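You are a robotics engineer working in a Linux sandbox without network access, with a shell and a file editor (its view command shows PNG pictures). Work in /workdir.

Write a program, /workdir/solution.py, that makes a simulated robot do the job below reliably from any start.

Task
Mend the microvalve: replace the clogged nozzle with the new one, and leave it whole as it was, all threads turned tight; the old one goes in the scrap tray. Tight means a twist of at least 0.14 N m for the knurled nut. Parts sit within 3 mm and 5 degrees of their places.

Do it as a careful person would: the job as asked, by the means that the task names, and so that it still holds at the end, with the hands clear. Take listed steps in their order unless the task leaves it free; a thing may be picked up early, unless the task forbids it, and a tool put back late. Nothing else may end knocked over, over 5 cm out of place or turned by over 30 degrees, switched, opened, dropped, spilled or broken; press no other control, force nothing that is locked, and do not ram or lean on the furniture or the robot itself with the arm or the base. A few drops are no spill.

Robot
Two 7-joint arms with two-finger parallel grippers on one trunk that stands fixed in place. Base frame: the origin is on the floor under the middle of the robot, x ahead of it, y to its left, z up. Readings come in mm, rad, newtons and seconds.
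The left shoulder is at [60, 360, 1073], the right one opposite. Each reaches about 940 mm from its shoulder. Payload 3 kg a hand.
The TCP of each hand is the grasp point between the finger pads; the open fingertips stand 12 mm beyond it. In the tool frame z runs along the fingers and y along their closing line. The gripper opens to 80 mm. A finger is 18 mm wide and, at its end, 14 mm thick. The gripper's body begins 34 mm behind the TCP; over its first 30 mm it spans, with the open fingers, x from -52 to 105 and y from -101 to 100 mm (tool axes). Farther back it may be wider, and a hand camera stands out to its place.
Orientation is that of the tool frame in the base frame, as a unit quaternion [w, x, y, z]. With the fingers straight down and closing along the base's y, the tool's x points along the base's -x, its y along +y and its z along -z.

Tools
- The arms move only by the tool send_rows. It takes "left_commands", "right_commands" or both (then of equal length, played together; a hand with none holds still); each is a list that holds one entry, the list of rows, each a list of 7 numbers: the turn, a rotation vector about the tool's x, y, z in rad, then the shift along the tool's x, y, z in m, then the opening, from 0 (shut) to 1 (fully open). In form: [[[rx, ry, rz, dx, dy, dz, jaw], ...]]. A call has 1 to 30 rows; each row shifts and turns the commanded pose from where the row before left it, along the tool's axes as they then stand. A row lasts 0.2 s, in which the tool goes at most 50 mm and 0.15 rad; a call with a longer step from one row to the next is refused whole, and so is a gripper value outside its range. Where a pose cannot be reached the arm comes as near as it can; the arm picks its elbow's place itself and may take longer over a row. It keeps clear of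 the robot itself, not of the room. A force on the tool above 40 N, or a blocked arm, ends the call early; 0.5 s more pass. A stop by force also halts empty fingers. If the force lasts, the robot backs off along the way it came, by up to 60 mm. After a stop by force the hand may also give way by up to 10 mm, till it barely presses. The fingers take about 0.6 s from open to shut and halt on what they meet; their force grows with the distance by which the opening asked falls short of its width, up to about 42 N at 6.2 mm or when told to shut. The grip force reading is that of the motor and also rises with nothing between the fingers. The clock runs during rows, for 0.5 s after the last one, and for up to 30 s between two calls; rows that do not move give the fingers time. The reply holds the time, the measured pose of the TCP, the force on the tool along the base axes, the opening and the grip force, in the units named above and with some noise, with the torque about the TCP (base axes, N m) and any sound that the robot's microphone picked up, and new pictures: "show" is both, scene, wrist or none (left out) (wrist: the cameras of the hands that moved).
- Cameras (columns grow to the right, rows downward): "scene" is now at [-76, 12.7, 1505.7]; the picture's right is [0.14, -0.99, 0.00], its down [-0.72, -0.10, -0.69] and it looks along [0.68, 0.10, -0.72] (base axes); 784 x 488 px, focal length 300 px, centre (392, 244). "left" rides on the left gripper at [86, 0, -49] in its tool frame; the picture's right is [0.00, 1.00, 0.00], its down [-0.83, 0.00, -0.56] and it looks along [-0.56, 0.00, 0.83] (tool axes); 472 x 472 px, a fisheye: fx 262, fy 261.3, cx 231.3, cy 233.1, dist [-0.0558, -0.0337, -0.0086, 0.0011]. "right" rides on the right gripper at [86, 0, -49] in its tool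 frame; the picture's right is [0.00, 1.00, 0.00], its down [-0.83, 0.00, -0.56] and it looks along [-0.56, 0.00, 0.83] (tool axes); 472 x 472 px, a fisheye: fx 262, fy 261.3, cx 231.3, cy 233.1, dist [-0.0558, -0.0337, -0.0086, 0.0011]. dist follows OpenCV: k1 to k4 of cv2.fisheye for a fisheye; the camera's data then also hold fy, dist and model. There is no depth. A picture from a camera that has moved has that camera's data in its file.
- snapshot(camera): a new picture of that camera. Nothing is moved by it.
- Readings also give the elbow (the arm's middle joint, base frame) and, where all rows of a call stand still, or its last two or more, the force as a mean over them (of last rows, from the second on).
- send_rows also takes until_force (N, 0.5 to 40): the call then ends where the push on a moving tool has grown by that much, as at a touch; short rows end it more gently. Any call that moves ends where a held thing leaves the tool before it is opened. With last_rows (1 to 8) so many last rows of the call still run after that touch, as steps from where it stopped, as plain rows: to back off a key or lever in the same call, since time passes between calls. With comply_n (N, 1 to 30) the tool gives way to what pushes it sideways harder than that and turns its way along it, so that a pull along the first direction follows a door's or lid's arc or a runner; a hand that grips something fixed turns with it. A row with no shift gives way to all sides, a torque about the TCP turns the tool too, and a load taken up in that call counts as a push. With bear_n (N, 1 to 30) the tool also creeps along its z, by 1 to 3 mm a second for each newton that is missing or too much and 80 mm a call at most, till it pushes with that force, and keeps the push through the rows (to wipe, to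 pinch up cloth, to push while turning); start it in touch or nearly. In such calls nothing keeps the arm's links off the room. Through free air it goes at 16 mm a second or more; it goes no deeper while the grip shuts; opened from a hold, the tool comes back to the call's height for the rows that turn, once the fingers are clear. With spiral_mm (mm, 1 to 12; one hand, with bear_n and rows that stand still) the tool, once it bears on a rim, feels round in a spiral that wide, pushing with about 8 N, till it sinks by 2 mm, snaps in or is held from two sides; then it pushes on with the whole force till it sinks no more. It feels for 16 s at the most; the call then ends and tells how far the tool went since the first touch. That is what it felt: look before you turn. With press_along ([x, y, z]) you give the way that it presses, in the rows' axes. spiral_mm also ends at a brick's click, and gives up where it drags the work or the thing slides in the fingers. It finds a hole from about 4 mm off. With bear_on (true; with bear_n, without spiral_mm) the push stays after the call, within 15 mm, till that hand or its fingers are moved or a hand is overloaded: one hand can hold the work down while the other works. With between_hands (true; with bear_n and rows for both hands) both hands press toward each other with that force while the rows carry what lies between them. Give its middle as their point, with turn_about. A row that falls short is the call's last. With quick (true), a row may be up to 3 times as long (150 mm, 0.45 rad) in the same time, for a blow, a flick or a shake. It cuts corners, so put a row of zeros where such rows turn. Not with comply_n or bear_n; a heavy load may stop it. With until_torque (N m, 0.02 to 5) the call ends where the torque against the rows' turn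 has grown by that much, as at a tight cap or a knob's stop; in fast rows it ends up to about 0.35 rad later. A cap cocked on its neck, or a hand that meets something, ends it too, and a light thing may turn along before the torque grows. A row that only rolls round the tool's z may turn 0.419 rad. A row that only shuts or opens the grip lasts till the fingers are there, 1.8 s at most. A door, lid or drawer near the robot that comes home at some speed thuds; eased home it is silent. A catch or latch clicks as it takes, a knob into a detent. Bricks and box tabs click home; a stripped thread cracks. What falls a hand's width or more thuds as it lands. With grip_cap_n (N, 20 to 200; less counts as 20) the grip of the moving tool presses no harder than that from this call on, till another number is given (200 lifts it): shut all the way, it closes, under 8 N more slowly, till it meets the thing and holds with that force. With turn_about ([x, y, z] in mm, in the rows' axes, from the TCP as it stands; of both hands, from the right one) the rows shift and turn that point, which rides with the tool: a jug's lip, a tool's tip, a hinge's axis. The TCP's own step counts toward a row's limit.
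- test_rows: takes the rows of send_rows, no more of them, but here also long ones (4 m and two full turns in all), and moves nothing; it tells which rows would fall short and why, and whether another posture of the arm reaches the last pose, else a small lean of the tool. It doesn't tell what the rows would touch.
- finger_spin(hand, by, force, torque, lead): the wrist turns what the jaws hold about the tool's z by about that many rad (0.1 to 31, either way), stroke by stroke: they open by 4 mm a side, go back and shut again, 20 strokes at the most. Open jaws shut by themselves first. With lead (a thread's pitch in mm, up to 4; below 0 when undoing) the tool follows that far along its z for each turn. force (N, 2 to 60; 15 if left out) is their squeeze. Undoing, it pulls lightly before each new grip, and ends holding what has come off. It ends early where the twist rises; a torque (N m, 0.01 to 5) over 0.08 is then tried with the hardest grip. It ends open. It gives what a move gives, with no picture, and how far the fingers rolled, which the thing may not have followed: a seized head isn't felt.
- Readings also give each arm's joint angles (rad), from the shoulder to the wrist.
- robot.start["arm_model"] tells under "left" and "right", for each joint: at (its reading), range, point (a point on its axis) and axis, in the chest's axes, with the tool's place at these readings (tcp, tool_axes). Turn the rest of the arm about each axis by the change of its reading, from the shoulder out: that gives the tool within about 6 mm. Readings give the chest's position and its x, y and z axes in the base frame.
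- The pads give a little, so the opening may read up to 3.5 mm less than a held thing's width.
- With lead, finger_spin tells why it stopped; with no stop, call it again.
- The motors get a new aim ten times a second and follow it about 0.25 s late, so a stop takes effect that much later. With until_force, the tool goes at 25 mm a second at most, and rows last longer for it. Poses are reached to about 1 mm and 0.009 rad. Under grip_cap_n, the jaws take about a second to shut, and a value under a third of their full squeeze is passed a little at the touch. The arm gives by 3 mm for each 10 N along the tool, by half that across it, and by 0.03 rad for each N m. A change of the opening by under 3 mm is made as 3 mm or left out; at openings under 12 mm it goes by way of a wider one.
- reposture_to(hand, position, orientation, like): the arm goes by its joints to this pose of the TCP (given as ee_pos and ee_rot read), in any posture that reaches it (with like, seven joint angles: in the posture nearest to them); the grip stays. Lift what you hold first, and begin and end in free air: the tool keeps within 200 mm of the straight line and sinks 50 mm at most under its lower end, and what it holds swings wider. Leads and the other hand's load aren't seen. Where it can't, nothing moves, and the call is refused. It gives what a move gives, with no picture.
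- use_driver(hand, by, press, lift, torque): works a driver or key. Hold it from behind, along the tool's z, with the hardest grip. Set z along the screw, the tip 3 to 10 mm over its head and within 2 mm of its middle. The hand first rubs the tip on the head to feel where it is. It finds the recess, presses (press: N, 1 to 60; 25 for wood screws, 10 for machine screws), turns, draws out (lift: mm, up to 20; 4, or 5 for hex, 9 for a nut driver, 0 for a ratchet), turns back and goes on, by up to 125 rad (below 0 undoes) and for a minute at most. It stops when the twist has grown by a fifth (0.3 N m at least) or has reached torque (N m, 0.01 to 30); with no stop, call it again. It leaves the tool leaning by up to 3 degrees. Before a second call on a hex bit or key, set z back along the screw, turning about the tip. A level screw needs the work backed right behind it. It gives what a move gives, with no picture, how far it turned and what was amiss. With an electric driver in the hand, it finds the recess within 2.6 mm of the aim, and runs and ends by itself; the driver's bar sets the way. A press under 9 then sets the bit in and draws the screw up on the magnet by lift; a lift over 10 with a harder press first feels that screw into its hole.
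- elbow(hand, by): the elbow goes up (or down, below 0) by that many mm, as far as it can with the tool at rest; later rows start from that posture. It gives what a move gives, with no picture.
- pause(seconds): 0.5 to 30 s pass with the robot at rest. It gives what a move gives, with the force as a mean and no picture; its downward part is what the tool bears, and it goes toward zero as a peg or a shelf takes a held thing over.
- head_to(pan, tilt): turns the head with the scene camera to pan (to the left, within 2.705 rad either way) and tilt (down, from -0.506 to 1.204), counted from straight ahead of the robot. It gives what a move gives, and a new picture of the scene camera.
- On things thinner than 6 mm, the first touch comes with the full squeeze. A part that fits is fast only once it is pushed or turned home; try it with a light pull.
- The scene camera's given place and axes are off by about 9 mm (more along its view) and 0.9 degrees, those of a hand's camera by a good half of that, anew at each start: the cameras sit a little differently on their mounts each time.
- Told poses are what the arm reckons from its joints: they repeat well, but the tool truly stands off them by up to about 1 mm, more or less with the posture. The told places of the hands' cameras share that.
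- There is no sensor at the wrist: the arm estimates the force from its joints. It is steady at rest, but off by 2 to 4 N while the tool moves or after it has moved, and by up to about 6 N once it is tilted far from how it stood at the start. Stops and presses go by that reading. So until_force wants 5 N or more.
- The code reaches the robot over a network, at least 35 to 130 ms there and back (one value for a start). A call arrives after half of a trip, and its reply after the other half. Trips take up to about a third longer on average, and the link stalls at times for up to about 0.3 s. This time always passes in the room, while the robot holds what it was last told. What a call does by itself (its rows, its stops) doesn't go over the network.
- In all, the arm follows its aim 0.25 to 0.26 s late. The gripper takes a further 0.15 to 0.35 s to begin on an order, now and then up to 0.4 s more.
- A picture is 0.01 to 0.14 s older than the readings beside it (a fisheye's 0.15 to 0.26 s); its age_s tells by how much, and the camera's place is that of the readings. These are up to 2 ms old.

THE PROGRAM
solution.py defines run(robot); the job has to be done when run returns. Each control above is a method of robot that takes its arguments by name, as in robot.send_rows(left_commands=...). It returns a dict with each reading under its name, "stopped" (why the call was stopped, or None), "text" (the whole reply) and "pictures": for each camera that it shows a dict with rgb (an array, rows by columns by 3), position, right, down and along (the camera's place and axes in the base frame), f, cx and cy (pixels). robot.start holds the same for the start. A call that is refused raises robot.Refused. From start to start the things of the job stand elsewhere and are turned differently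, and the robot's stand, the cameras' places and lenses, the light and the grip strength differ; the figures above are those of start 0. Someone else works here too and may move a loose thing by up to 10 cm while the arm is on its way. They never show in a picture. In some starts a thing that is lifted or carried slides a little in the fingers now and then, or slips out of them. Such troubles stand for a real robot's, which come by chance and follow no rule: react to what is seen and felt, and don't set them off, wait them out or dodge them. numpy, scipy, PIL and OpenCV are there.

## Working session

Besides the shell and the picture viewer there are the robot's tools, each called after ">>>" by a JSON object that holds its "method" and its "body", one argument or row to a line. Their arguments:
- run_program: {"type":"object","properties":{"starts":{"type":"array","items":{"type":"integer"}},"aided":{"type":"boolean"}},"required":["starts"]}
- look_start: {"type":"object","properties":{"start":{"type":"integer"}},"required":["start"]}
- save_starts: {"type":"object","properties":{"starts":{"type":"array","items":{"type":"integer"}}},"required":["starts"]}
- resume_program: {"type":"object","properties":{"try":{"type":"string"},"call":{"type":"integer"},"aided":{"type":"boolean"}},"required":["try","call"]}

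Start 0 reads:
time: 0.0
left_ee_pos: [455.1, 280.1, 1100.3]
left_ee_rot: [-0.001, -0.001, 1.0, -0.001]
left_force: [-0.1, -0.2, -0.1]
left_wrist_torque: [0.02, -0.01, -0.01]
left_finger_gap: 79.9
left_gripper_force: 0.1
left_joint angles: [0.082, -0.468, 0.105, 2.466, 0.054, 1.143, 0.155]
left_elbow: [-10.2, 357.1, 1391.9]
right_ee_pos: [505.8, -133.2, 1003.5]
right_ee_rot: [0.0, 0.0, 1.0, 0.0]
right_force: [0.0, 0.0, 0.0]
right_wrist_torque: [0.0, 0.01, 0.0]
right_finger_gap: 79.9
right_gripper_force: 0.0
right_joint angles: [0.393, -0.056, 0.079, 2.323, 0.005, 0.874, 0.466]
right_elbow: [117.1, -329.1, 1393.1]
chest position: [0.2, -0.0, 1072.9]
chest axes: [[1.0, 0.0, 0.0], [0.0, 1.0, 0.0], [0.0, 0.0, 1.0]]
head pan, tilt: [0.143, 0.81]
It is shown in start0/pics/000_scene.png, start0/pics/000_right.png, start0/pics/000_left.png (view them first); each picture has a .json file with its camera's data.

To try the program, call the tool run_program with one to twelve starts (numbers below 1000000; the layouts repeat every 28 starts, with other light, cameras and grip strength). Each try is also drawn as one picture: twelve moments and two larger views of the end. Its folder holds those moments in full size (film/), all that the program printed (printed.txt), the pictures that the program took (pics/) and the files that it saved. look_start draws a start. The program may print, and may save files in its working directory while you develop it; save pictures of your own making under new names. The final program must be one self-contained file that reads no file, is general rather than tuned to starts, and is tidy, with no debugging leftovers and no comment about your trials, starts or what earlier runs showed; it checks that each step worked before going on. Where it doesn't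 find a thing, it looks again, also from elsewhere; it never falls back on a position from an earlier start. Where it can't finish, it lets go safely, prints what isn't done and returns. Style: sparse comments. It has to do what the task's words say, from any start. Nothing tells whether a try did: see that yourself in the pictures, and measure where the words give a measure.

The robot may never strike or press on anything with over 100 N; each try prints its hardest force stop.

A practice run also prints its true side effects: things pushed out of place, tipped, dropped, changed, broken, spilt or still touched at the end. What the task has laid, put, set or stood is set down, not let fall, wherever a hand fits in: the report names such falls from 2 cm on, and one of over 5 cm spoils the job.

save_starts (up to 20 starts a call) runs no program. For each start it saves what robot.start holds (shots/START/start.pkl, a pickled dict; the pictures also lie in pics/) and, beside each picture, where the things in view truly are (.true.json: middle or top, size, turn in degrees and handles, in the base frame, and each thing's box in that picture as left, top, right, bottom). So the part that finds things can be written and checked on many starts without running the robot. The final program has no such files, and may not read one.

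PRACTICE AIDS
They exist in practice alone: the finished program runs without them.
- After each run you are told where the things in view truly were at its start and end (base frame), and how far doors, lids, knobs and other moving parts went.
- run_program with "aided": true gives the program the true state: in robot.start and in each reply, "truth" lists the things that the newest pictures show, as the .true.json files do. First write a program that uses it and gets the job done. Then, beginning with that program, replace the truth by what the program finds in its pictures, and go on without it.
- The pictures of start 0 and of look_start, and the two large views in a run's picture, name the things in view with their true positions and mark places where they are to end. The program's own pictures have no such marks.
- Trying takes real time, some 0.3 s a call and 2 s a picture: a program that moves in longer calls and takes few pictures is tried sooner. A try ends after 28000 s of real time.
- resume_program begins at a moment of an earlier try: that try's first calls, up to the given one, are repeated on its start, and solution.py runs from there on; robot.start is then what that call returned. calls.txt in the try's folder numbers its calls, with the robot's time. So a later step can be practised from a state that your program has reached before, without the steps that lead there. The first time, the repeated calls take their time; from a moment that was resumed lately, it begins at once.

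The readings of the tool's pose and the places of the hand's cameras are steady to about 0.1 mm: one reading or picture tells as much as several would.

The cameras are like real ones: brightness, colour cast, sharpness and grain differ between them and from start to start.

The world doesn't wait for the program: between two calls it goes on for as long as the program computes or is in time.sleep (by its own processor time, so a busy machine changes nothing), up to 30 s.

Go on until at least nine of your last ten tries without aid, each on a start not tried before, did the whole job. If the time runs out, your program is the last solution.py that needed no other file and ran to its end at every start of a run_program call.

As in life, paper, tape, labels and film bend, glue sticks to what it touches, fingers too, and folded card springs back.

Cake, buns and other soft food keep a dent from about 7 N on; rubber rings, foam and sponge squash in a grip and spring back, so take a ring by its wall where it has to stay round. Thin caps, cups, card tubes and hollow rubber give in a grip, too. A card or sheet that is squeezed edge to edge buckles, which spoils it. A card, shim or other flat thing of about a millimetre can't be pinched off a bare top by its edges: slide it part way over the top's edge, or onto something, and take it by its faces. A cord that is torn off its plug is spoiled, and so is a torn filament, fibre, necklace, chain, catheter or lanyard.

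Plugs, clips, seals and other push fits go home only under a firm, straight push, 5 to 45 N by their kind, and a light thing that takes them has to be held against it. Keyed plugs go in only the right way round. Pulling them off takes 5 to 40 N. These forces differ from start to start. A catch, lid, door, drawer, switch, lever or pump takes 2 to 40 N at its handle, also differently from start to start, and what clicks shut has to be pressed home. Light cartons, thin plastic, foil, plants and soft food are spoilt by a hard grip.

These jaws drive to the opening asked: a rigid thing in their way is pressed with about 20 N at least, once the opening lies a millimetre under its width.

```bash
cd /workdir; ls -laR . | head -50; cat start0/pics/*.json; nproc; python3 -V
```

```text
.:
total 16
drwxr-xr-x  4 agent agent 4096 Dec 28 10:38 .
drwxr-xr-x 22 root  root  4096 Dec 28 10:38 ..
drwxr-xr-x  2 agent agent 4096 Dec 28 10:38 pics
drwxr-xr-x  3 agent agent 4096 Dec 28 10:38 start0

./pics:
total 8
drwxr-xr-x 2 agent agent 4096 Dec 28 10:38 .
drwxr-xr-x 4 agent agent 4096 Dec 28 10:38 ..

./start0:
total 12
drwxr-xr-x 3 agent agent 4096 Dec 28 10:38 .
drwxr-xr-x 4 agent agent 4096 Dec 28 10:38 ..
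drwxr-xr-x 2 agent agent 4096 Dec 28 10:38 pics

./start0/pics:
total 988
drwxr-xr-x 2 agent agent   4096 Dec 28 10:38 .
drwxr-xr-x 3 agent agent   4096 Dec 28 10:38 ..
-rw-r--r-- 1 agent agent    268 Jan  1  1970 000_left.json
-rw-r--r-- 1 agent agent 231553 Jan  1  1970 000_left.png
-rw-r--r-- 1 agent agent    268 Jan  1  1970 000_right.json
-rw-r--r-- 1 agent agent 228545 Jan  1  1970 000_right.png
-rw-r--r-- 1 agent agent    192 Jan  1  1970 000_scene.json
-rw-r--r-- 1 agent agent 527886 Jan  1  1970 000_scene.png
{"position": [369.0, 280.0, 1148.5], "right": [-0.0014, 1.0, -0.0002], "down": [0.8285, 0.0012, 0.56], "along": [0.56, 0.0005, -0.8285], "f": 262.0, "cx": 231.3, "cy": 233.1, "fy": 261.3, "dist": [-0.0558, -0.0337, -0.0086, 0.0011], "model": "fisheye", "age_s": 0.236}{"position": [420.0, -132.8, 1051.5], "right": [-0.0, 1.0, 0.001], "down": [0.8278, -0.0005, 0.5611], "along": [0.5611, 0.0008, -0.8278], "f": 262.0, "cx": 231.3, "cy": 233.1, "fy": 261.3, "dist": [-0.0558, -0.0337, -0.0086, 0.0011], "model": "fisheye", "age_s": 0.18}{"position": [-76.0, 12.7, 1505.7], "right": [0.1427, -0.9898, 0.0], "down": [-0.7173, -0.1034, -0.689], "along": [0.682, 0.0983, -0.7247], "f": 300.3, "cx": 392.0, "cy": 244.0, "age_s": 0.02}2
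Python 3.13.15
```

View /workdir/start0/pics/000_scene.png

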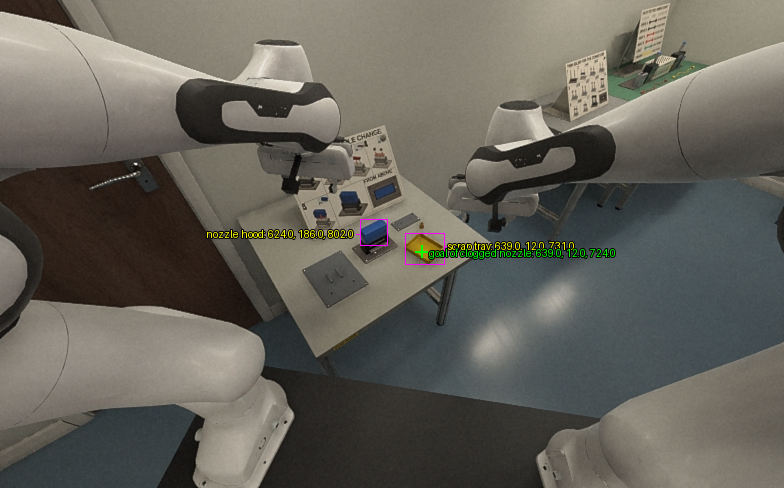

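View /workdir/start0/pics/000_right.png

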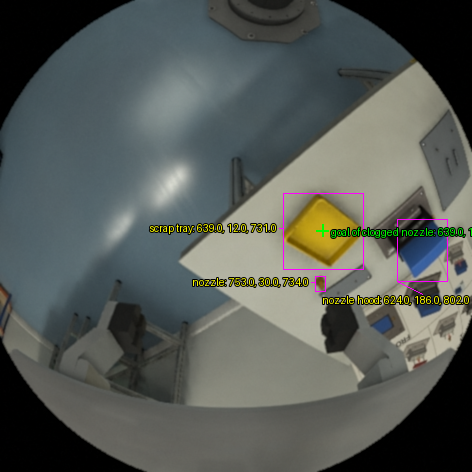

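View /workdir/start0/pics/000_left.png

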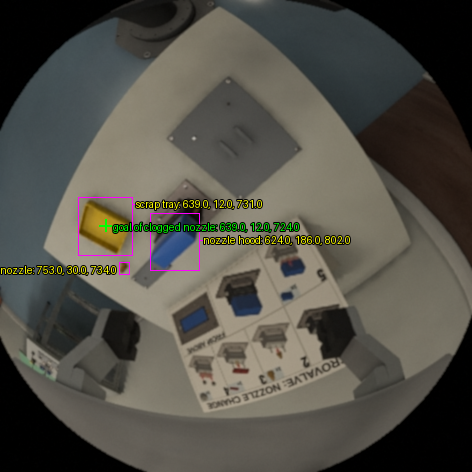

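>>> {"method": "save_starts", "body": {
  "starts": [0,1,2,3,4,5,6,7,8,9,10,11,12,13,14,15,16,17,18,19]
}}

```text
shots/0: start.pkl, pics/000_scene.true.json, pics/000_right.true.json, pics/000_left.true.json
shots/1: start.pkl, pics/000_scene.true.json, pics/000_right.true.json, pics/000_left.true.json
shots/2: start.pkl, pics/000_scene.true.json, pics/000_right.true.json, pics/000_left.true.json
shots/3: start.pkl, pics/000_scene.true.json, pics/000_right.true.json, pics/000_left.true.json
shots/4: start.pkl, pics/000_scene.true.json, pics/000_right.true.json, pics/000_left.true.json
shots/5: start.pkl, pics/000_scene.true.json, pics/000_right.true.json, pics/000_left.true.json
shots/6: start.pkl, pics/000_scene.true.json, pics/000_right.true.json, pics/000_left.true.json
shots/7: start.pkl, pics/000_scene.true.json, pics/000_right.true.json, pics/000_left.true.json
shots/8: start.pkl, pics/000_scene.true.json, pics/000_right.true.json, pics/000_left.true.json
shots/9: start.pkl, pics/000_scene.true.json, pics/000_right.true.json, pics/000_left.true.json
shots/10: start.pkl, pics/000_scene.true.json, pics/000_right.true.json, pics/000_left.true.json
shots/11: start.pkl, pics/000_scene.true.json, pics/000_right.true.json, pics/000_left.true.json
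shots/12: start.pkl, pics/000_scene.true.json, pics/000_right.true.json, pics/000_left.true.json
shots/13: start.pkl, pics/000_scene.true.json, pics/000_right.true.json, pics/000_left.true.json
shots/14: start.pkl, pics/000_scene.true.json, pics/000_right.true.json, pics/000_left.true.json
shots/15: start.pkl, pics/000_scene.true.json, pics/000_right.true.json, pics/000_left.true.json
shots/16: start.pkl, pics/000_scene.true.json, pics/000_right.true.json, pics/000_left.true.json
shots/17: start.pkl, pics/000_scene.true.json, pics/000_right.true.json, pics/000_left.true.json
shots/18: start.pkl, pics/000_scene.true.json, pics/000_right.true.json, pics/000_left.true.json
shots/19: start.pkl, pics/000_scene.true.json, pics/000_right.true.json, pics/000_left.true.json
```

>>> {"method": "look_start", "body": {
  "start": 1
}}

```text
time: 0.0
left_ee_pos: [624.6, 304.4, 1017.0]
left_ee_rot: [0.0, 0.002, 1.0, 0.0]
left_force: [0.2, 0.1, 0.1]
left_wrist_torque: [0.0, 0.0, 0.01]
left_finger_gap: 80.0
left_gripper_force: 0.0
left_joint angles: [0.098, 0.113, 0.002, 2.07, -0.002, 0.958, 0.096]
left_elbow: [177.0, 348.1, 1378.0]
right_ee_pos: [634.5, -283.2, 1007.6]
right_ee_rot: [0.001, 0.0, 1.0, 0.0]
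right_force: [0.1, 0.0, 0.0]
right_wrist_torque: [0.0, 0.01, 0.0]
right_finger_gap: 80.0
right_gripper_force: 0.1
right_joint angles: [0.098, 0.159, 0.037, 2.035, -0.009, 0.946, 0.138]
right_elbow: [191.0, -344.1, 1372.0]
chest position: [-0.2, 0.1, 1072.9]
chest axes: [[1.0, 0.0, 0.0], [0.0, 1.0, 0.0], [0.0, 0.0, 1.0]]
head pan, tilt: [-0.031, 0.803]
pictures: runs/002_start1/pics/000_scene.png, runs/002_start1/pics/000_right.png, runs/002_start1/pics/000_left.png
```

```bash
cd /workdir; for s in 0 1 2; do for c in scene right left; do echo $s $c; cat shots/$s/pics/000_$c.true.json; echo; done; done; python3 -c "
import pickle
d=pickle.load(open('shots/0/start.pkl','rb'))
for k,v in d.items():
    if k=='pictures':
        for c,p in v.items(): print(c,{a:(b if a!='rgb' else b.shape) for a,b in p.items()})
    else: print(k,':',v)
"; pip list 2>/dev/null
```

```text
0 scene
{"time_s": 0.0, "things": [{"name": "nozzle", "centre": [753.0, 30.0, 734.0], "size": [17.0, 20.0, 29.0], "yaw": -81.0, "tilt": 0, "foot_top_z": [720.0, 749.0]}, {"name": "nozzle hood", "centre": [624.0, 186.0, 802.0], "size": [90.0, 34.0, 48.0], "yaw": -45.0, "tilt": 0, "foot_top_z": [778.0, 826.0], "box": [360, 219, 387, 245]}, {"name": "scrap", "top": [639.0, 12.0, 724.0], "size": [104.0, 84.0], "yaw": 57.0}, {"name": "scrap tray", "centre": [639.0, 12.0, 731.0], "size": [110.0, 90.0, 22.0], "yaw": 57.0, "tilt": 0, "foot_top_z": [720.0, 742.0], "box": [405, 233, 444, 264]}]}
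0 right
{"time_s": 0.0, "things": [{"name": "nozzle", "centre": [753.0, 30.0, 734.0], "size": [17.0, 20.0, 29.0], "yaw": -81.0, "tilt": 0, "foot_top_z": [720.0, 749.0], "box": [315, 276, 325, 291]}, {"name": "nozzle hood", "centre": [624.0, 186.0, 802.0], "size": [90.0, 34.0, 48.0], "yaw": -45.0, "tilt": 0, "foot_top_z": [778.0, 826.0], "box": [397, 219, 447, 281]}, {"name": "scrap", "top": [639.0, 12.0, 724.0], "size": [104.0, 84.0], "yaw": 57.0}, {"name": "scrap tray", "centre": [639.0, 12.0, 731.0], "size": [110.0, 90.0, 22.0], "yaw": 57.0, "tilt": 0, "foot_top_z": [720.0, 742.0], "box": [283, 193, 363, 269]}]}
0 left
{"time_s": 0.0, "things": [{"name": "nozzle", "centre": [753.0, 30.0, 734.0], "size": [17.0, 20.0, 29.0], "yaw": -81.0, "tilt": 0, "foot_top_z": [720.0, 749.0], "box": [119, 262, 129, 274]}, {"name": "nozzle hood", "centre": [624.0, 186.0, 802.0], "size": [90.0, 34.0, 48.0], "yaw": -45.0, "tilt": 0, "foot_top_z": [778.0, 826.0], "box": [150, 213, 199, 270]}, {"name": "scrap", "top": [639.0, 12.0, 724.0], "size": [104.0, 84.0], "yaw": 57.0}, {"name": "scrap tray", "centre": [639.0, 12.0, 731.0], "size": [110.0, 90.0, 22.0], "yaw": 57.0, "tilt": 0, "foot_top_z": [720.0, 742.0], "box": [78, 197, 132, 255]}]}
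1 scene
{"time_s": 0.0, "things": [{"name": "nozzle", "centre": [580.0, -13.0, 728.0], "size": [17.0, 20.0, 29.0], "yaw": 165.0, "tilt": 90, "foot_top_z": [716.0, 741.0], "box": [382, 265, 392, 272]}, {"name": "nozzle hood", "centre": [660.0, 9.0, 802.0], "size": [90.0, 34.0, 48.0], "yaw": -45.0, "tilt": 0, "foot_top_z": [778.0, 826.0], "box": [364, 218, 392, 249]}, {"name": "scrap", "top": [656.0, -159.0, 724.0], "size": [104.0, 84.0], "yaw": 111.0}, {"name": "leaflet", "centre": [736.0, 216.0, 853.0], "size": [420.0, 193.0, 265.0], "yaw": -45.0, "tilt": 0, "foot_top_z": [720.0, 985.0], "box": [220, 134, 381, 291]}, {"name": "scrap tray", "centre": [656.0, -159.0, 731.0], "size": [110.0, 90.0, 22.0], "yaw": 111.0, "tilt": 0, "foot_top_z": [720.0, 742.0], "box": [411, 232, 454, 264]}]}
1 right
{"time_s": 0.0, "things": [{"name": "nozzle", "centre": [580.0, -13.0, 728.0], "size": [17.0, 20.0, 29.0], "yaw": 165.0, "tilt": 90, "foot_top_z": [716.0, 741.0], "box": [401, 121, 419, 139]}, {"name": "nozzle hood", "centre": [660.0, 9.0, 802.0], "size": [90.0, 34.0, 48.0], "yaw": -45.0, "tilt": 0, "foot_top_z": [778.0, 826.0], "box": [400, 155, 459, 229]}, {"name": "scrap", "top": [656.0, -159.0, 724.0], "size": [104.0, 84.0], "yaw": 111.0}, {"name": "leaflet", "centre": [736.0, 216.0, 853.0], "size": [420.0, 193.0, 265.0], "yaw": -45.0, "tilt": 0, "foot_top_z": [720.0, 985.0], "box": [352, 83, 473, 405]}, {"name": "scrap tray", "centre": [656.0, -159.0, 731.0], "size": [110.0, 90.0, 22.0], "yaw": 111.0, "tilt": 0, "foot_top_z": [720.0, 742.0], "box": [274, 115, 365, 205]}]}
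1 left
{"time_s": 0.0, "things": [{"name": "nozzle", "centre": [580.0, -13.0, 728.0], "size": [17.0, 20.0, 29.0], "yaw": 165.0, "tilt": 90, "foot_top_z": [716.0, 741.0], "box": [30, 129, 48, 148]}, {"name": "nozzle hood", "centre": [660.0, 9.0, 802.0], "size": [90.0, 34.0, 48.0], "yaw": -45.0, "tilt": 0, "foot_top_z": [778.0, 826.0], "box": [12, 162, 53, 231]}, {"name": "scrap", "top": [656.0, -159.0, 724.0], "size": [104.0, 84.0], "yaw": 111.0}, {"name": "leaflet", "centre": [736.0, 216.0, 853.0], "size": [420.0, 193.0, 265.0], "yaw": -45.0, "tilt": 0, "foot_top_z": [720.0, 985.0], "box": [92, 84, 396, 408]}, {"name": "scrap tray", "centre": [656.0, -159.0, 731.0], "size": [110.0, 90.0, 22.0], "yaw": 111.0, "tilt": 0, "foot_top_z": [720.0, 742.0], "box": [-11, 150, 26, 218]}]}
2 scene
{"time_s": 0.0, "things": [{"name": "nozzle", "centre": [671.0, 99.0, 728.0], "size": [17.0, 20.0, 29.0], "yaw": -103.0, "tilt": 90, "foot_top_z": [720.0, 737.0]}, {"name": "nozzle hood", "centre": [624.0, 45.0, 802.0], "size": [90.0, 34.0, 48.0], "yaw": -45.0, "tilt": 0, "foot_top_z": [778.0, 826.0], "box": [338, 205, 372, 241]}, {"name": "scrap", "top": [593.0, -126.0, 724.0], "size": [104.0, 84.0], "yaw": -8.0}, {"name": "scrap tray", "centre": [593.0, -126.0, 731.0], "size": [110.0, 90.0, 22.0], "yaw": -8.0, "tilt": 0, "foot_top_z": [720.0, 742.0], "box": [404, 230, 439, 267]}, {"name": "leaflet", "centre": [830.0, 124.0, 853.0], "size": [420.0, 193.0, 265.0], "yaw": -47.0, "tilt": 0, "foot_top_z": [720.0, 985.0], "box": [237, 81, 402, 248]}]}
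2 right
{"time_s": 0.0, "things": [{"name": "nozzle", "centre": [671.0, 99.0, 728.0], "size": [17.0, 20.0, 29.0], "yaw": -103.0, "tilt": 90, "foot_top_z": [720.0, 737.0]}, {"name": "nozzle hood", "centre": [624.0, 45.0, 802.0], "size": [90.0, 34.0, 48.0], "yaw": -45.0, "tilt": 0, "foot_top_z": [778.0, 826.0], "box": [344, 179, 414, 253]}, {"name": "scrap", "top": [593.0, -126.0, 724.0], "size": [104.0, 84.0], "yaw": -8.0}, {"name": "scrap tray", "centre": [593.0, -126.0, 731.0], "size": [110.0, 90.0, 22.0], "yaw": -8.0, "tilt": 0, "foot_top_z": [720.0, 742.0], "box": [217, 127, 298, 211]}, {"name": "leaflet", "centre": [830.0, 124.0, 853.0], "size": [420.0, 193.0, 265.0], "yaw": -47.0, "tilt": 0, "foot_top_z": [720.0, 985.0], "box": [254, 181, 485, 436]}]}
2 left
{"time_s": 0.0, "things": [{"name": "nozzle", "centre": [671.0, 99.0, 728.0], "size": [17.0, 20.0, 29.0], "yaw": -103.0, "tilt": 90, "foot_top_z": [720.0, 737.0], "box": [155, 201, 171, 214]}, {"name": "nozzle hood", "centre": [624.0, 45.0, 802.0], "size": [90.0, 34.0, 48.0], "yaw": -45.0, "tilt": 0, "foot_top_z": [778.0, 826.0], "box": [92, 174, 145, 237]}, {"name": "scrap", "top": [593.0, -126.0, 724.0], "size": [104.0, 84.0], "yaw": -8.0}, {"name": "scrap tray", "centre": [593.0, -126.0, 731.0], "size": [110.0, 90.0, 22.0], "yaw": -8.0, "tilt": 0, "foot_top_z": [720.0, 742.0], "box": [32, 143, 84, 210]}, {"name": "leaflet", "centre": [830.0, 124.0, 853.0], "size": [420.0, 193.0, 265.0], "yaw": -47.0, "tilt": 0, "foot_top_z": [720.0, 985.0], "box": [105, 182, 318, 410]}]}
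stopped : None
text : time: 0.0
left_ee_pos: [455.1, 280.1, 1100.3]
left_ee_rot: [-0.001, -0.001, 1.0, -0.001]
left_force: [-0.1, -0.2, -0.1]
left_wrist_torque: [0.02, -0.01, -0.01]
left_finger_gap: 79.9
left_gripper_force: 0.1
left_joint angles: [0.082, -0.468, 0.105, 2.466, 0.054, 1.143, 0.155]
left_elbow: [-10.2, 357.1, 1391.9]
right_ee_pos: [505.8, -133.2, 1003.5]
right_ee_rot: [0.0, 0.0, 1.0, 0.0]
right_force: [0.0, 0.0, 0.0]
right_wrist_torque: [0.0, 0.01, 0.0]
right_finger_gap: 79.9
right_gripper_force: 0.0
right_joint angles: [0.393, -0.056, 0.079, 2.323, 0.005, 0.874, 0.466]
right_elbow: [117.1, -329.1, 1393.1]
chest position: [0.2, -0.0, 1072.9]
chest axes: [[1.0, 0.0, 0.0], [0.0, 1.0, 0.0], [0.0, 0.0, 1.0]]
head pan, tilt: [0.143, 0.81]
time : 0.0
left_ee_pos : [455.1, 280.1, 1100.3]
left_ee_rot : [-0.001, -0.001, 1.0, -0.001]
left_force : [-0.1, -0.2, -0.1]
left_wrist_torque : [0.02, -0.01, -0.01]
left_finger_gap : 79.9
left_gripper_force : 0.1
left_joint angles : [0.082, -0.468, 0.105, 2.466, 0.054, 1.143, 0.155]
left_elbow : [-10.2, 357.1, 1391.9]
right_ee_pos : [505.8, -133.2, 1003.5]
right_ee_rot : [0.0, 0.0, 1.0, 0.0]
right_force : [0.0, 0.0, 0.0]
right_wrist_torque : [0.0, 0.01, 0.0]
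right_finger_gap : 79.9
right_gripper_force : 0.0
right_joint angles : [0.393, -0.056, 0.079, 2.323, 0.005, 0.874, 0.466]
right_elbow : [117.1, -329.1, 1393.1]
chest position : [0.2, -0.0, 1072.9]
chest axes : [[1.0, 0.0, 0.0], [0.0, 1.0, 0.0], [0.0, 0.0, 1.0]]
head pan, tilt : [0.143, 0.81]
scene {'position': array([ -76. ,   12.7, 1505.7]), 'right': array([ 0.1427, -0.9898,  0.    ]), 'down': array([-0.7173, -0.1034, -0.689 ]), 'along': array([ 0.682 ,  0.0983, -0.7247]), 'f': 300.3, 'cx': 392.0, 'cy': 244.0, 'age_s': 0.02, 'rgb': (488, 784, 3)}
right {'position': array([ 420. , -132.8, 1051.5]), 'right': array([-0.   ,  1.   ,  0.001]), 'down': array([ 8.278e-01, -5.000e-04,  5.611e-01]), 'along': array([ 5.611e-01,  8.000e-04, -8.278e-01]), 'f': 262.0, 'cx': 231.3, 'cy': 233.1, 'fy': 261.3, 'dist': array([-0.0558, -0.0337, -0.0086,  0.0011]), 'model': 'fisheye', 'age_s': 0.18, 'rgb': (472, 472, 3)}
left {'position': array([ 369. ,  280. , 1148.5]), 'right': array([-1.4e-03,  1.0e+00, -2.0e-04]), 'down': array([0.8285, 0.0012, 0.56  ]), 'along': array([ 5.600e-01,  5.000e-04, -8.285e-01]), 'f': 262.0, 'cx': 231.3, 'cy': 233.1, 'fy': 261.3, 'dist': array([-0.0558, -0.0337, -0.0086,  0.0011]), 'model': 'fisheye', 'age_s': 0.236, 'rgb': (472, 472, 3)}
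arm_model : {'left': {'at': [0.08168, -0.4681, 0.10524, 2.4658, 0.05358, 1.14319, 0.15499], 'range': [[-2.86234, 2.86234], [-1.72788, 1.72788], [-2.86234, 2.86234], [0.10472, 3.03687], [-2.86234, 2.86234], [-0.57596, 3.12414], [-3.64774, 2.07694]], 'point': [[60.0, 360.0, 0.0], [60.0, 360.0, 0.0], [-82.1, 371.6, 282.0], [-9.8, 357.0, 319.0], [368.5, 294.0, 234.3], [368.5, 294.0, 234.3], [455.3, 280.4, 127.2]], 'axis': [[0.0, 0.0, -1.0], [0.0815, 0.9967, 0.0], [0.4497, -0.0368, -0.8924], [0.1745, 0.9835, 0.0474], [-0.8988, 0.1395, 0.4157], [0.1527, 0.9883, -0.0013], [0.0013, 0.0011, 1.0]], 'slides': [False, False, False, False, False, False, False], 'tcp': [455.2, 280.3, 27.2], 'tool_axes': [[-1.0, -0.0016, 0.0013], [-0.0016, 1.0, -0.0011], [-0.0013, -0.0011, -1.0]]}, 'right': {'at': [0.39287, -0.05655, 0.07784, 2.32303, 0.00559, 0.87458, 0.46635], 'range': [[-2.86234, 2.86234], [-1.72788, 1.72788], [-2.86234, 2.86234], [0.10472, 3.03687], [-2.86234, 2.86234], [-0.57596, 3.12414], [-3.64774, 2.07694]], 'point': [[60.0, -360.0, 0.0], [60.0, -360.0, 0.0], [43.5, -366.8, 315.5], [116.9, -329.5, 320.1], [427.1, -172.6, 137.3], [427.1, -172.6, 137.3], [505.7, -133.0, 30.4]], 'axis': [[0.0, 0.0, 1.0], [-0.3828, 0.9238, 0.0], [-0.0523, -0.0217, 0.9984], [-0.4533, 0.8913, -0.0044], [0.6854, 0.3454, -0.641], [-0.4501, 0.893, 0.0], [0.0004, 0.0002, -1.0]], 'slides': [False, False, False, False, False, False, False], 'tcp': [505.8, -133.0, -69.6], 'tool_axes': [[-1.0, -0.0005, -0.0004], [-0.0005, 1.0, 0.0002], [0.0004, 0.0002, -1.0]]}}
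```

View /workdir/runs/002_start1/pics/000_scene.png

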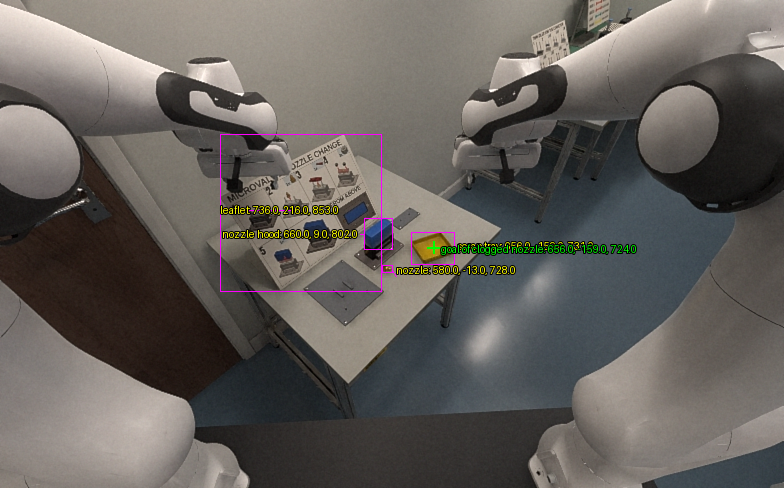

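>>> {"method": "save_starts", "body": {
  "starts": [20,21,22,23,24,25,26,27]
}}

```text
shots/20: start.pkl, pics/000_scene.true.json, pics/000_right.true.json, pics/000_left.true.json
shots/21: start.pkl, pics/000_scene.true.json, pics/000_right.true.json, pics/000_left.true.json
shots/22: start.pkl, pics/000_scene.true.json, pics/000_right.true.json, pics/000_left.true.json
shots/23: start.pkl, pics/000_scene.true.json, pics/000_right.true.json, pics/000_left.true.json
shots/24: start.pkl, pics/000_scene.true.json, pics/000_right.true.json, pics/000_left.true.json
shots/25: start.pkl, pics/000_scene.true.json, pics/000_right.true.json, pics/000_left.true.json
shots/26: start.pkl, pics/000_scene.true.json, pics/000_right.true.json, pics/000_left.true.json
shots/27: start.pkl, pics/000_scene.true.json, pics/000_right.true.json, pics/000_left.true.json
```

```bash
cd /workdir; cat > tab.py <<'E'
import json,pickle,numpy as np
from PIL import Image
for s in range(28):
    T={}
    for c in ['scene','left','right']:
        for t in json.load(open(f'shots/{s}/pics/000_{c}.true.json'))['things']:
            T.setdefault(t['name'],t)
    d=pickle.load(open(f'shots/{s}/start.pkl','rb'))
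    print(s,' | '.join(f"{n} {[int(x) for x in t.get('centre',[])]} {t['yaw']:.0f} {t.get('tilt')}" for n,t in sorted(T.items()) if n!='scrap'), T['nozzle']['size'] if 'nozzle' in T else '', T['nozzle hood']['size'])
    print('      ',d['left_ee_pos'],d['right_ee_pos'],d['head pan, tilt'])
ims=[]
for s in range(28):
    d=pickle.load(open(f'shots/{s}/start.pkl','rb'))
    ims.append(d['pictures']['scene']['rgb'][110:370,240:540])
for k in range(2):
    rows=[np.hstack(ims[k*16+i*4:k*16+i*4+4]) for i in range(4 if k==0 else 3)]
    im=Image.fromarray(np.vstack(rows)); im=im.resize((int(im.width*1.5),int(im.height*1.5)),Image.LANCZOS); im.save(f'ov{k}.png')
E
python3 tab.py
```

```text
0 nozzle [753, 30, 734] -81 0 | nozzle hood [624, 186, 802] -45 0 | scrap tray [639, 12, 731] 57 0 [17.0, 20.0, 29.0] [90.0, 34.0, 48.0]
       [455.1, 280.1, 1100.3] [505.8, -133.2, 1003.5] [0.143, 0.81]
1 leaflet [736, 216, 853] -45 0 | nozzle [580, -13, 728] 165 90 | nozzle hood [660, 9, 802] -45 0 | scrap tray [656, -159, 731] 111 0 [17.0, 20.0, 29.0] [90.0, 34.0, 48.0]
       [624.6, 304.4, 1017.0] [634.5, -283.2, 1007.6] [-0.031, 0.803]
2 leaflet [830, 124, 853] -47 0 | nozzle [671, 99, 728] -103 90 | nozzle hood [624, 45, 802] -45 0 | scrap tray [593, -126, 731] -8 0 [17.0, 20.0, 29.0] [90.0, 34.0, 48.0]
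       [536.0, 217.7, 1076.8] [559.6, -159.6, 1021.0] [-0.066, 0.838]
3 leaflet [800, 370, 853] -55 0 | nozzle [812, 137, 734] -149 0 | nozzle hood [660, 151, 802] -45 0 | scrap tray [644, -12, 731] 12 0 [17.0, 20.0, 29.0] [90.0, 34.0, 48.0]
       [442.7, 323.6, 1006.2] [555.8, -146.7, 1043.4] [-0.349, 0.686]
4 leaflet [854, 140, 853] -44 0 | nozzle [504, 57, 737] -12 22 | nozzle hood [624, 45, 802] -45 0 | scrap tray [689, -137, 731] -69 0 [17.0, 20.0, 29.0] [90.0, 34.0, 48.0]
       [593.2, 273.3, 1072.7] [595.9, -277.6, 1104.7] [0.0, 0.834]
5 leaflet [756, -403, 853] -107 0 | nozzle [574, -402, 734] -37 0 | nozzle hood [473, -310, 802] -90 0 | scrap tray [355, -475, 731] 20 0 [17.0, 20.0, 29.0] [90.0, 34.0, 48.0]
       [407.3, -51.1, 1063.7] [383.6, -397.9, 1009.0] [-0.644, 0.885]
6 leaflet [854, 220, 853] -41 0 | nozzle [797, -152, 734] -69 0 | nozzle hood [660, 80, 802] -45 0 | scrap tray [662, -81, 731] -110 0 [17.0, 20.0, 29.0] [90.0, 34.0, 48.0]
       [488.1, 249.8, 1003.7] [613.0, -255.9, 1035.2] [0.0, 0.794]
7 leaflet [807, 242, 853] -61 0 | nozzle [872, -193, 734] -121 0 | nozzle hood [660, 9, 802] -45 0 [17.0, 20.0, 29.0] [90.0, 34.0, 48.0]
       [630.3, 257.0, 1021.0] [486.7, -256.0, 1091.9] [-0.162, 0.74]
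8 leaflet [775, 112, 853] -96 0 | nozzle [480, -137, 734] -73 0 | nozzle hood [523, 140, 802] -90 0 | scrap tray [388, -61, 731] 168 0 [17.0, 20.0, 29.0] [90.0, 34.0, 48.0]
       [476.2, 332.1, 1013.9] [545.9, -141.1, 1031.6] [-0.084, 0.96]
9 leaflet [776, 251, 853] -31 0 | nozzle [859, -46, 734] 27 0 | nozzle hood [660, 9, 802] -45 0 | scrap tray [680, -170, 731] -168 0 [17.0, 20.0, 29.0] [90.0, 34.0, 48.0]
       [485.0, 205.5, 1056.6] [588.2, -261.9, 1047.6] [-0.096, 0.777]
10 leaflet [811, 313, 853] -52 0 | nozzle [765, 91, 734] -83 0 | nozzle hood [660, 80, 802] -45 0 | scrap tray [672, -97, 731] -34 0 [17.0, 20.0, 29.0] [90.0, 34.0, 48.0]
       [569.9, 338.3, 1090.2] [560.7, -243.5, 1062.1] [0.089, 0.813]
11 leaflet [873, 215, 853] -48 0 | nozzle [614, 147, 734] -167 0 | nozzle hood [660, 80, 802] -45 0 | scrap tray [654, -65, 731] -23 0 [17.0, 20.0, 29.0] [90.0, 34.0, 48.0]
       [560.7, 299.0, 1041.1] [478.3, -199.3, 1027.7] [-0.101, 0.841]
12 nozzle [679, 234, 734] 129 0 | nozzle hood [624, 186, 802] -45 0 | scrap tray [598, 16, 731] 177 0 [17.0, 20.0, 29.0] [90.0, 34.0, 48.0]
       [463.7, 322.5, 1091.6] [406.8, -54.5, 1082.4] [0.162, 0.834]
13 leaflet [796, 195, 853] -45 0 | nozzle [731, -88, 734] 126 0 | nozzle hood [660, 9, 802] -45 0 | scrap tray [609, -156, 731] -30 0 [17.0, 20.0, 29.0] [90.0, 34.0, 48.0]
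       [589.9, 260.2, 1098.6] [580.4, -219.0, 1068.1] [0.016, 0.834]
14 leaflet [803, 335, 853] -53 0 | nozzle [599, 233, 740] -77 0 | nozzle hood [695, 115, 802] -45 0 | scrap tray [657, -78, 731] -53 0 [17.0, 20.0, 29.0] [90.0, 34.0, 48.0]
       [478.0, 326.8, 1021.3] [542.8, -114.2, 1016.7] [0.063, 0.794]
15 leaflet [862, 130, 853] -55 0 | nozzle [550, -124, 734] 62 0 | nozzle hood [660, 9, 802] -45 0 | scrap tray [692, -149, 731] -13 0 [17.0, 20.0, 29.0] [90.0, 34.0, 48.0]
       [527.8, 167.9, 1027.4] [640.9, -235.4, 1074.2] [-0.255, 0.656]
16 leaflet [712, 311, 853] -48 0 | nozzle [746, 12, 740] 171 0 | nozzle hood [589, 80, 802] -45 0 | scrap tray [560, -80, 731] -29 0 [17.0, 20.0, 29.0] [90.0, 34.0, 48.0]
       [503.5, 292.7, 1069.5] [646.9, -217.0, 1062.9] [0.026, 0.836]
17 leaflet [725, -15, 853] -103 0 | nozzle [397, 42, 734] 84 0 | nozzle hood [473, 90, 802] -90 0 | scrap tray [385, -96, 731] -68 0 [17.0, 20.0, 29.0] [90.0, 34.0, 48.0]
       [534.8, 361.0, 1066.2] [595.6, -140.9, 1009.0] [-0.052, 0.965]
18 leaflet [853, 280, 853] -36 0 | nozzle [745, 165, 734] -9 0 | nozzle hood [660, 80, 802] -45 0 | scrap tray [703, -68, 731] -158 0 [17.0, 20.0, 29.0] [90.0, 34.0, 48.0]
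       [538.6, 266.2, 1046.0] [530.7, -205.6, 1027.3] [-0.33, 0.675]
19 leaflet [893, 127, 853] -50 0 | nozzle [740, 71, 734] 55 0 | nozzle hood [660, 9, 802] -45 0 | scrap tray [691, -154, 731] 110 0 [17.0, 20.0, 29.0] [90.0, 34.0, 48.0]
       [558.9, 175.5, 1040.4] [520.7, -184.4, 1066.3] [-0.147, 0.787]
20 leaflet [723, 2, 853] -97 0 | nozzle [466, 121, 728] -165 90 | nozzle hood [523, 40, 802] -90 0 | scrap tray [388, -117, 731] -69 0 [17.0, 20.0, 29.0] [90.0, 34.0, 48.0]
       [558.0, 290.3, 1076.6] [486.4, -164.9, 1110.3] [0.003, 0.942]
21 nozzle [679, 73, 730] -119 85 | nozzle hood [766, 45, 802] -45 0 | scrap tray [830, -150, 731] -29 0 [17.0, 20.0, 29.0] [90.0, 34.0, 48.0]
       [626.0, 294.3, 1040.2] [591.8, -265.9, 1029.5] [-0.065, 0.756]
22 leaflet [769, -2, 853] -91 0 | nozzle [608, -39, 734] 6 0 | nozzle hood [523, 40, 802] -90 0 | scrap tray [435, -155, 731] -124 0 [17.0, 20.0, 29.0] [90.0, 34.0, 48.0]
       [546.7, 222.2, 1044.6] [602.2, -193.1, 1071.1] [-0.398, 0.756]
23 nozzle [799, 54, 734] -45 0 | nozzle hood [624, 45, 802] -45 0 | scrap tray [548, -108, 731] -47 0 [17.0, 20.0, 29.0] [90.0, 34.0, 48.0]
       [486.7, 267.4, 1102.8] [486.0, -198.6, 1068.7] [-0.136, 0.841]
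24 leaflet [798, 88, 853] -90 0 | nozzle [645, 29, 734] -106 0 | nozzle hood [523, 40, 802] -90 0 | scrap tray [392, -115, 731] -29 0 [17.0, 20.0, 29.0] [90.0, 34.0, 48.0]
       [521.7, 219.3, 1106.0] [586.7, -282.7, 1047.0] [0.093, 0.967]
25 leaflet [780, 230, 853] -36 0 | nozzle [558, -23, 734] -75 0 | nozzle hood [589, 80, 802] -45 0 | scrap tray [634, -91, 731] 41 0 [17.0, 20.0, 29.0] [90.0, 34.0, 48.0]
       [568.4, 303.3, 1085.4] [501.6, -169.7, 1080.5] [-0.019, 0.829]
26 nozzle [667, 114, 742] 29 0 | nozzle hood [695, 45, 802] -45 0 | scrap tray [598, -37, 731] -39 0 [17.0, 20.0, 29.0] [90.0, 34.0, 48.0]
       [490.0, 301.9, 1059.0] [639.0, -209.3, 1101.5] [0.009, 0.796]
27 nozzle [863, -112, 734] 50 0 | nozzle hood [660, 80, 802] -45 0 | scrap tray [688, -80, 731] 102 0 [17.0, 20.0, 29.0] [90.0, 34.0, 48.0]
       [475.1, 223.0, 1009.8] [503.8, -155.1, 1106.0] [-0.117, 0.787]
```

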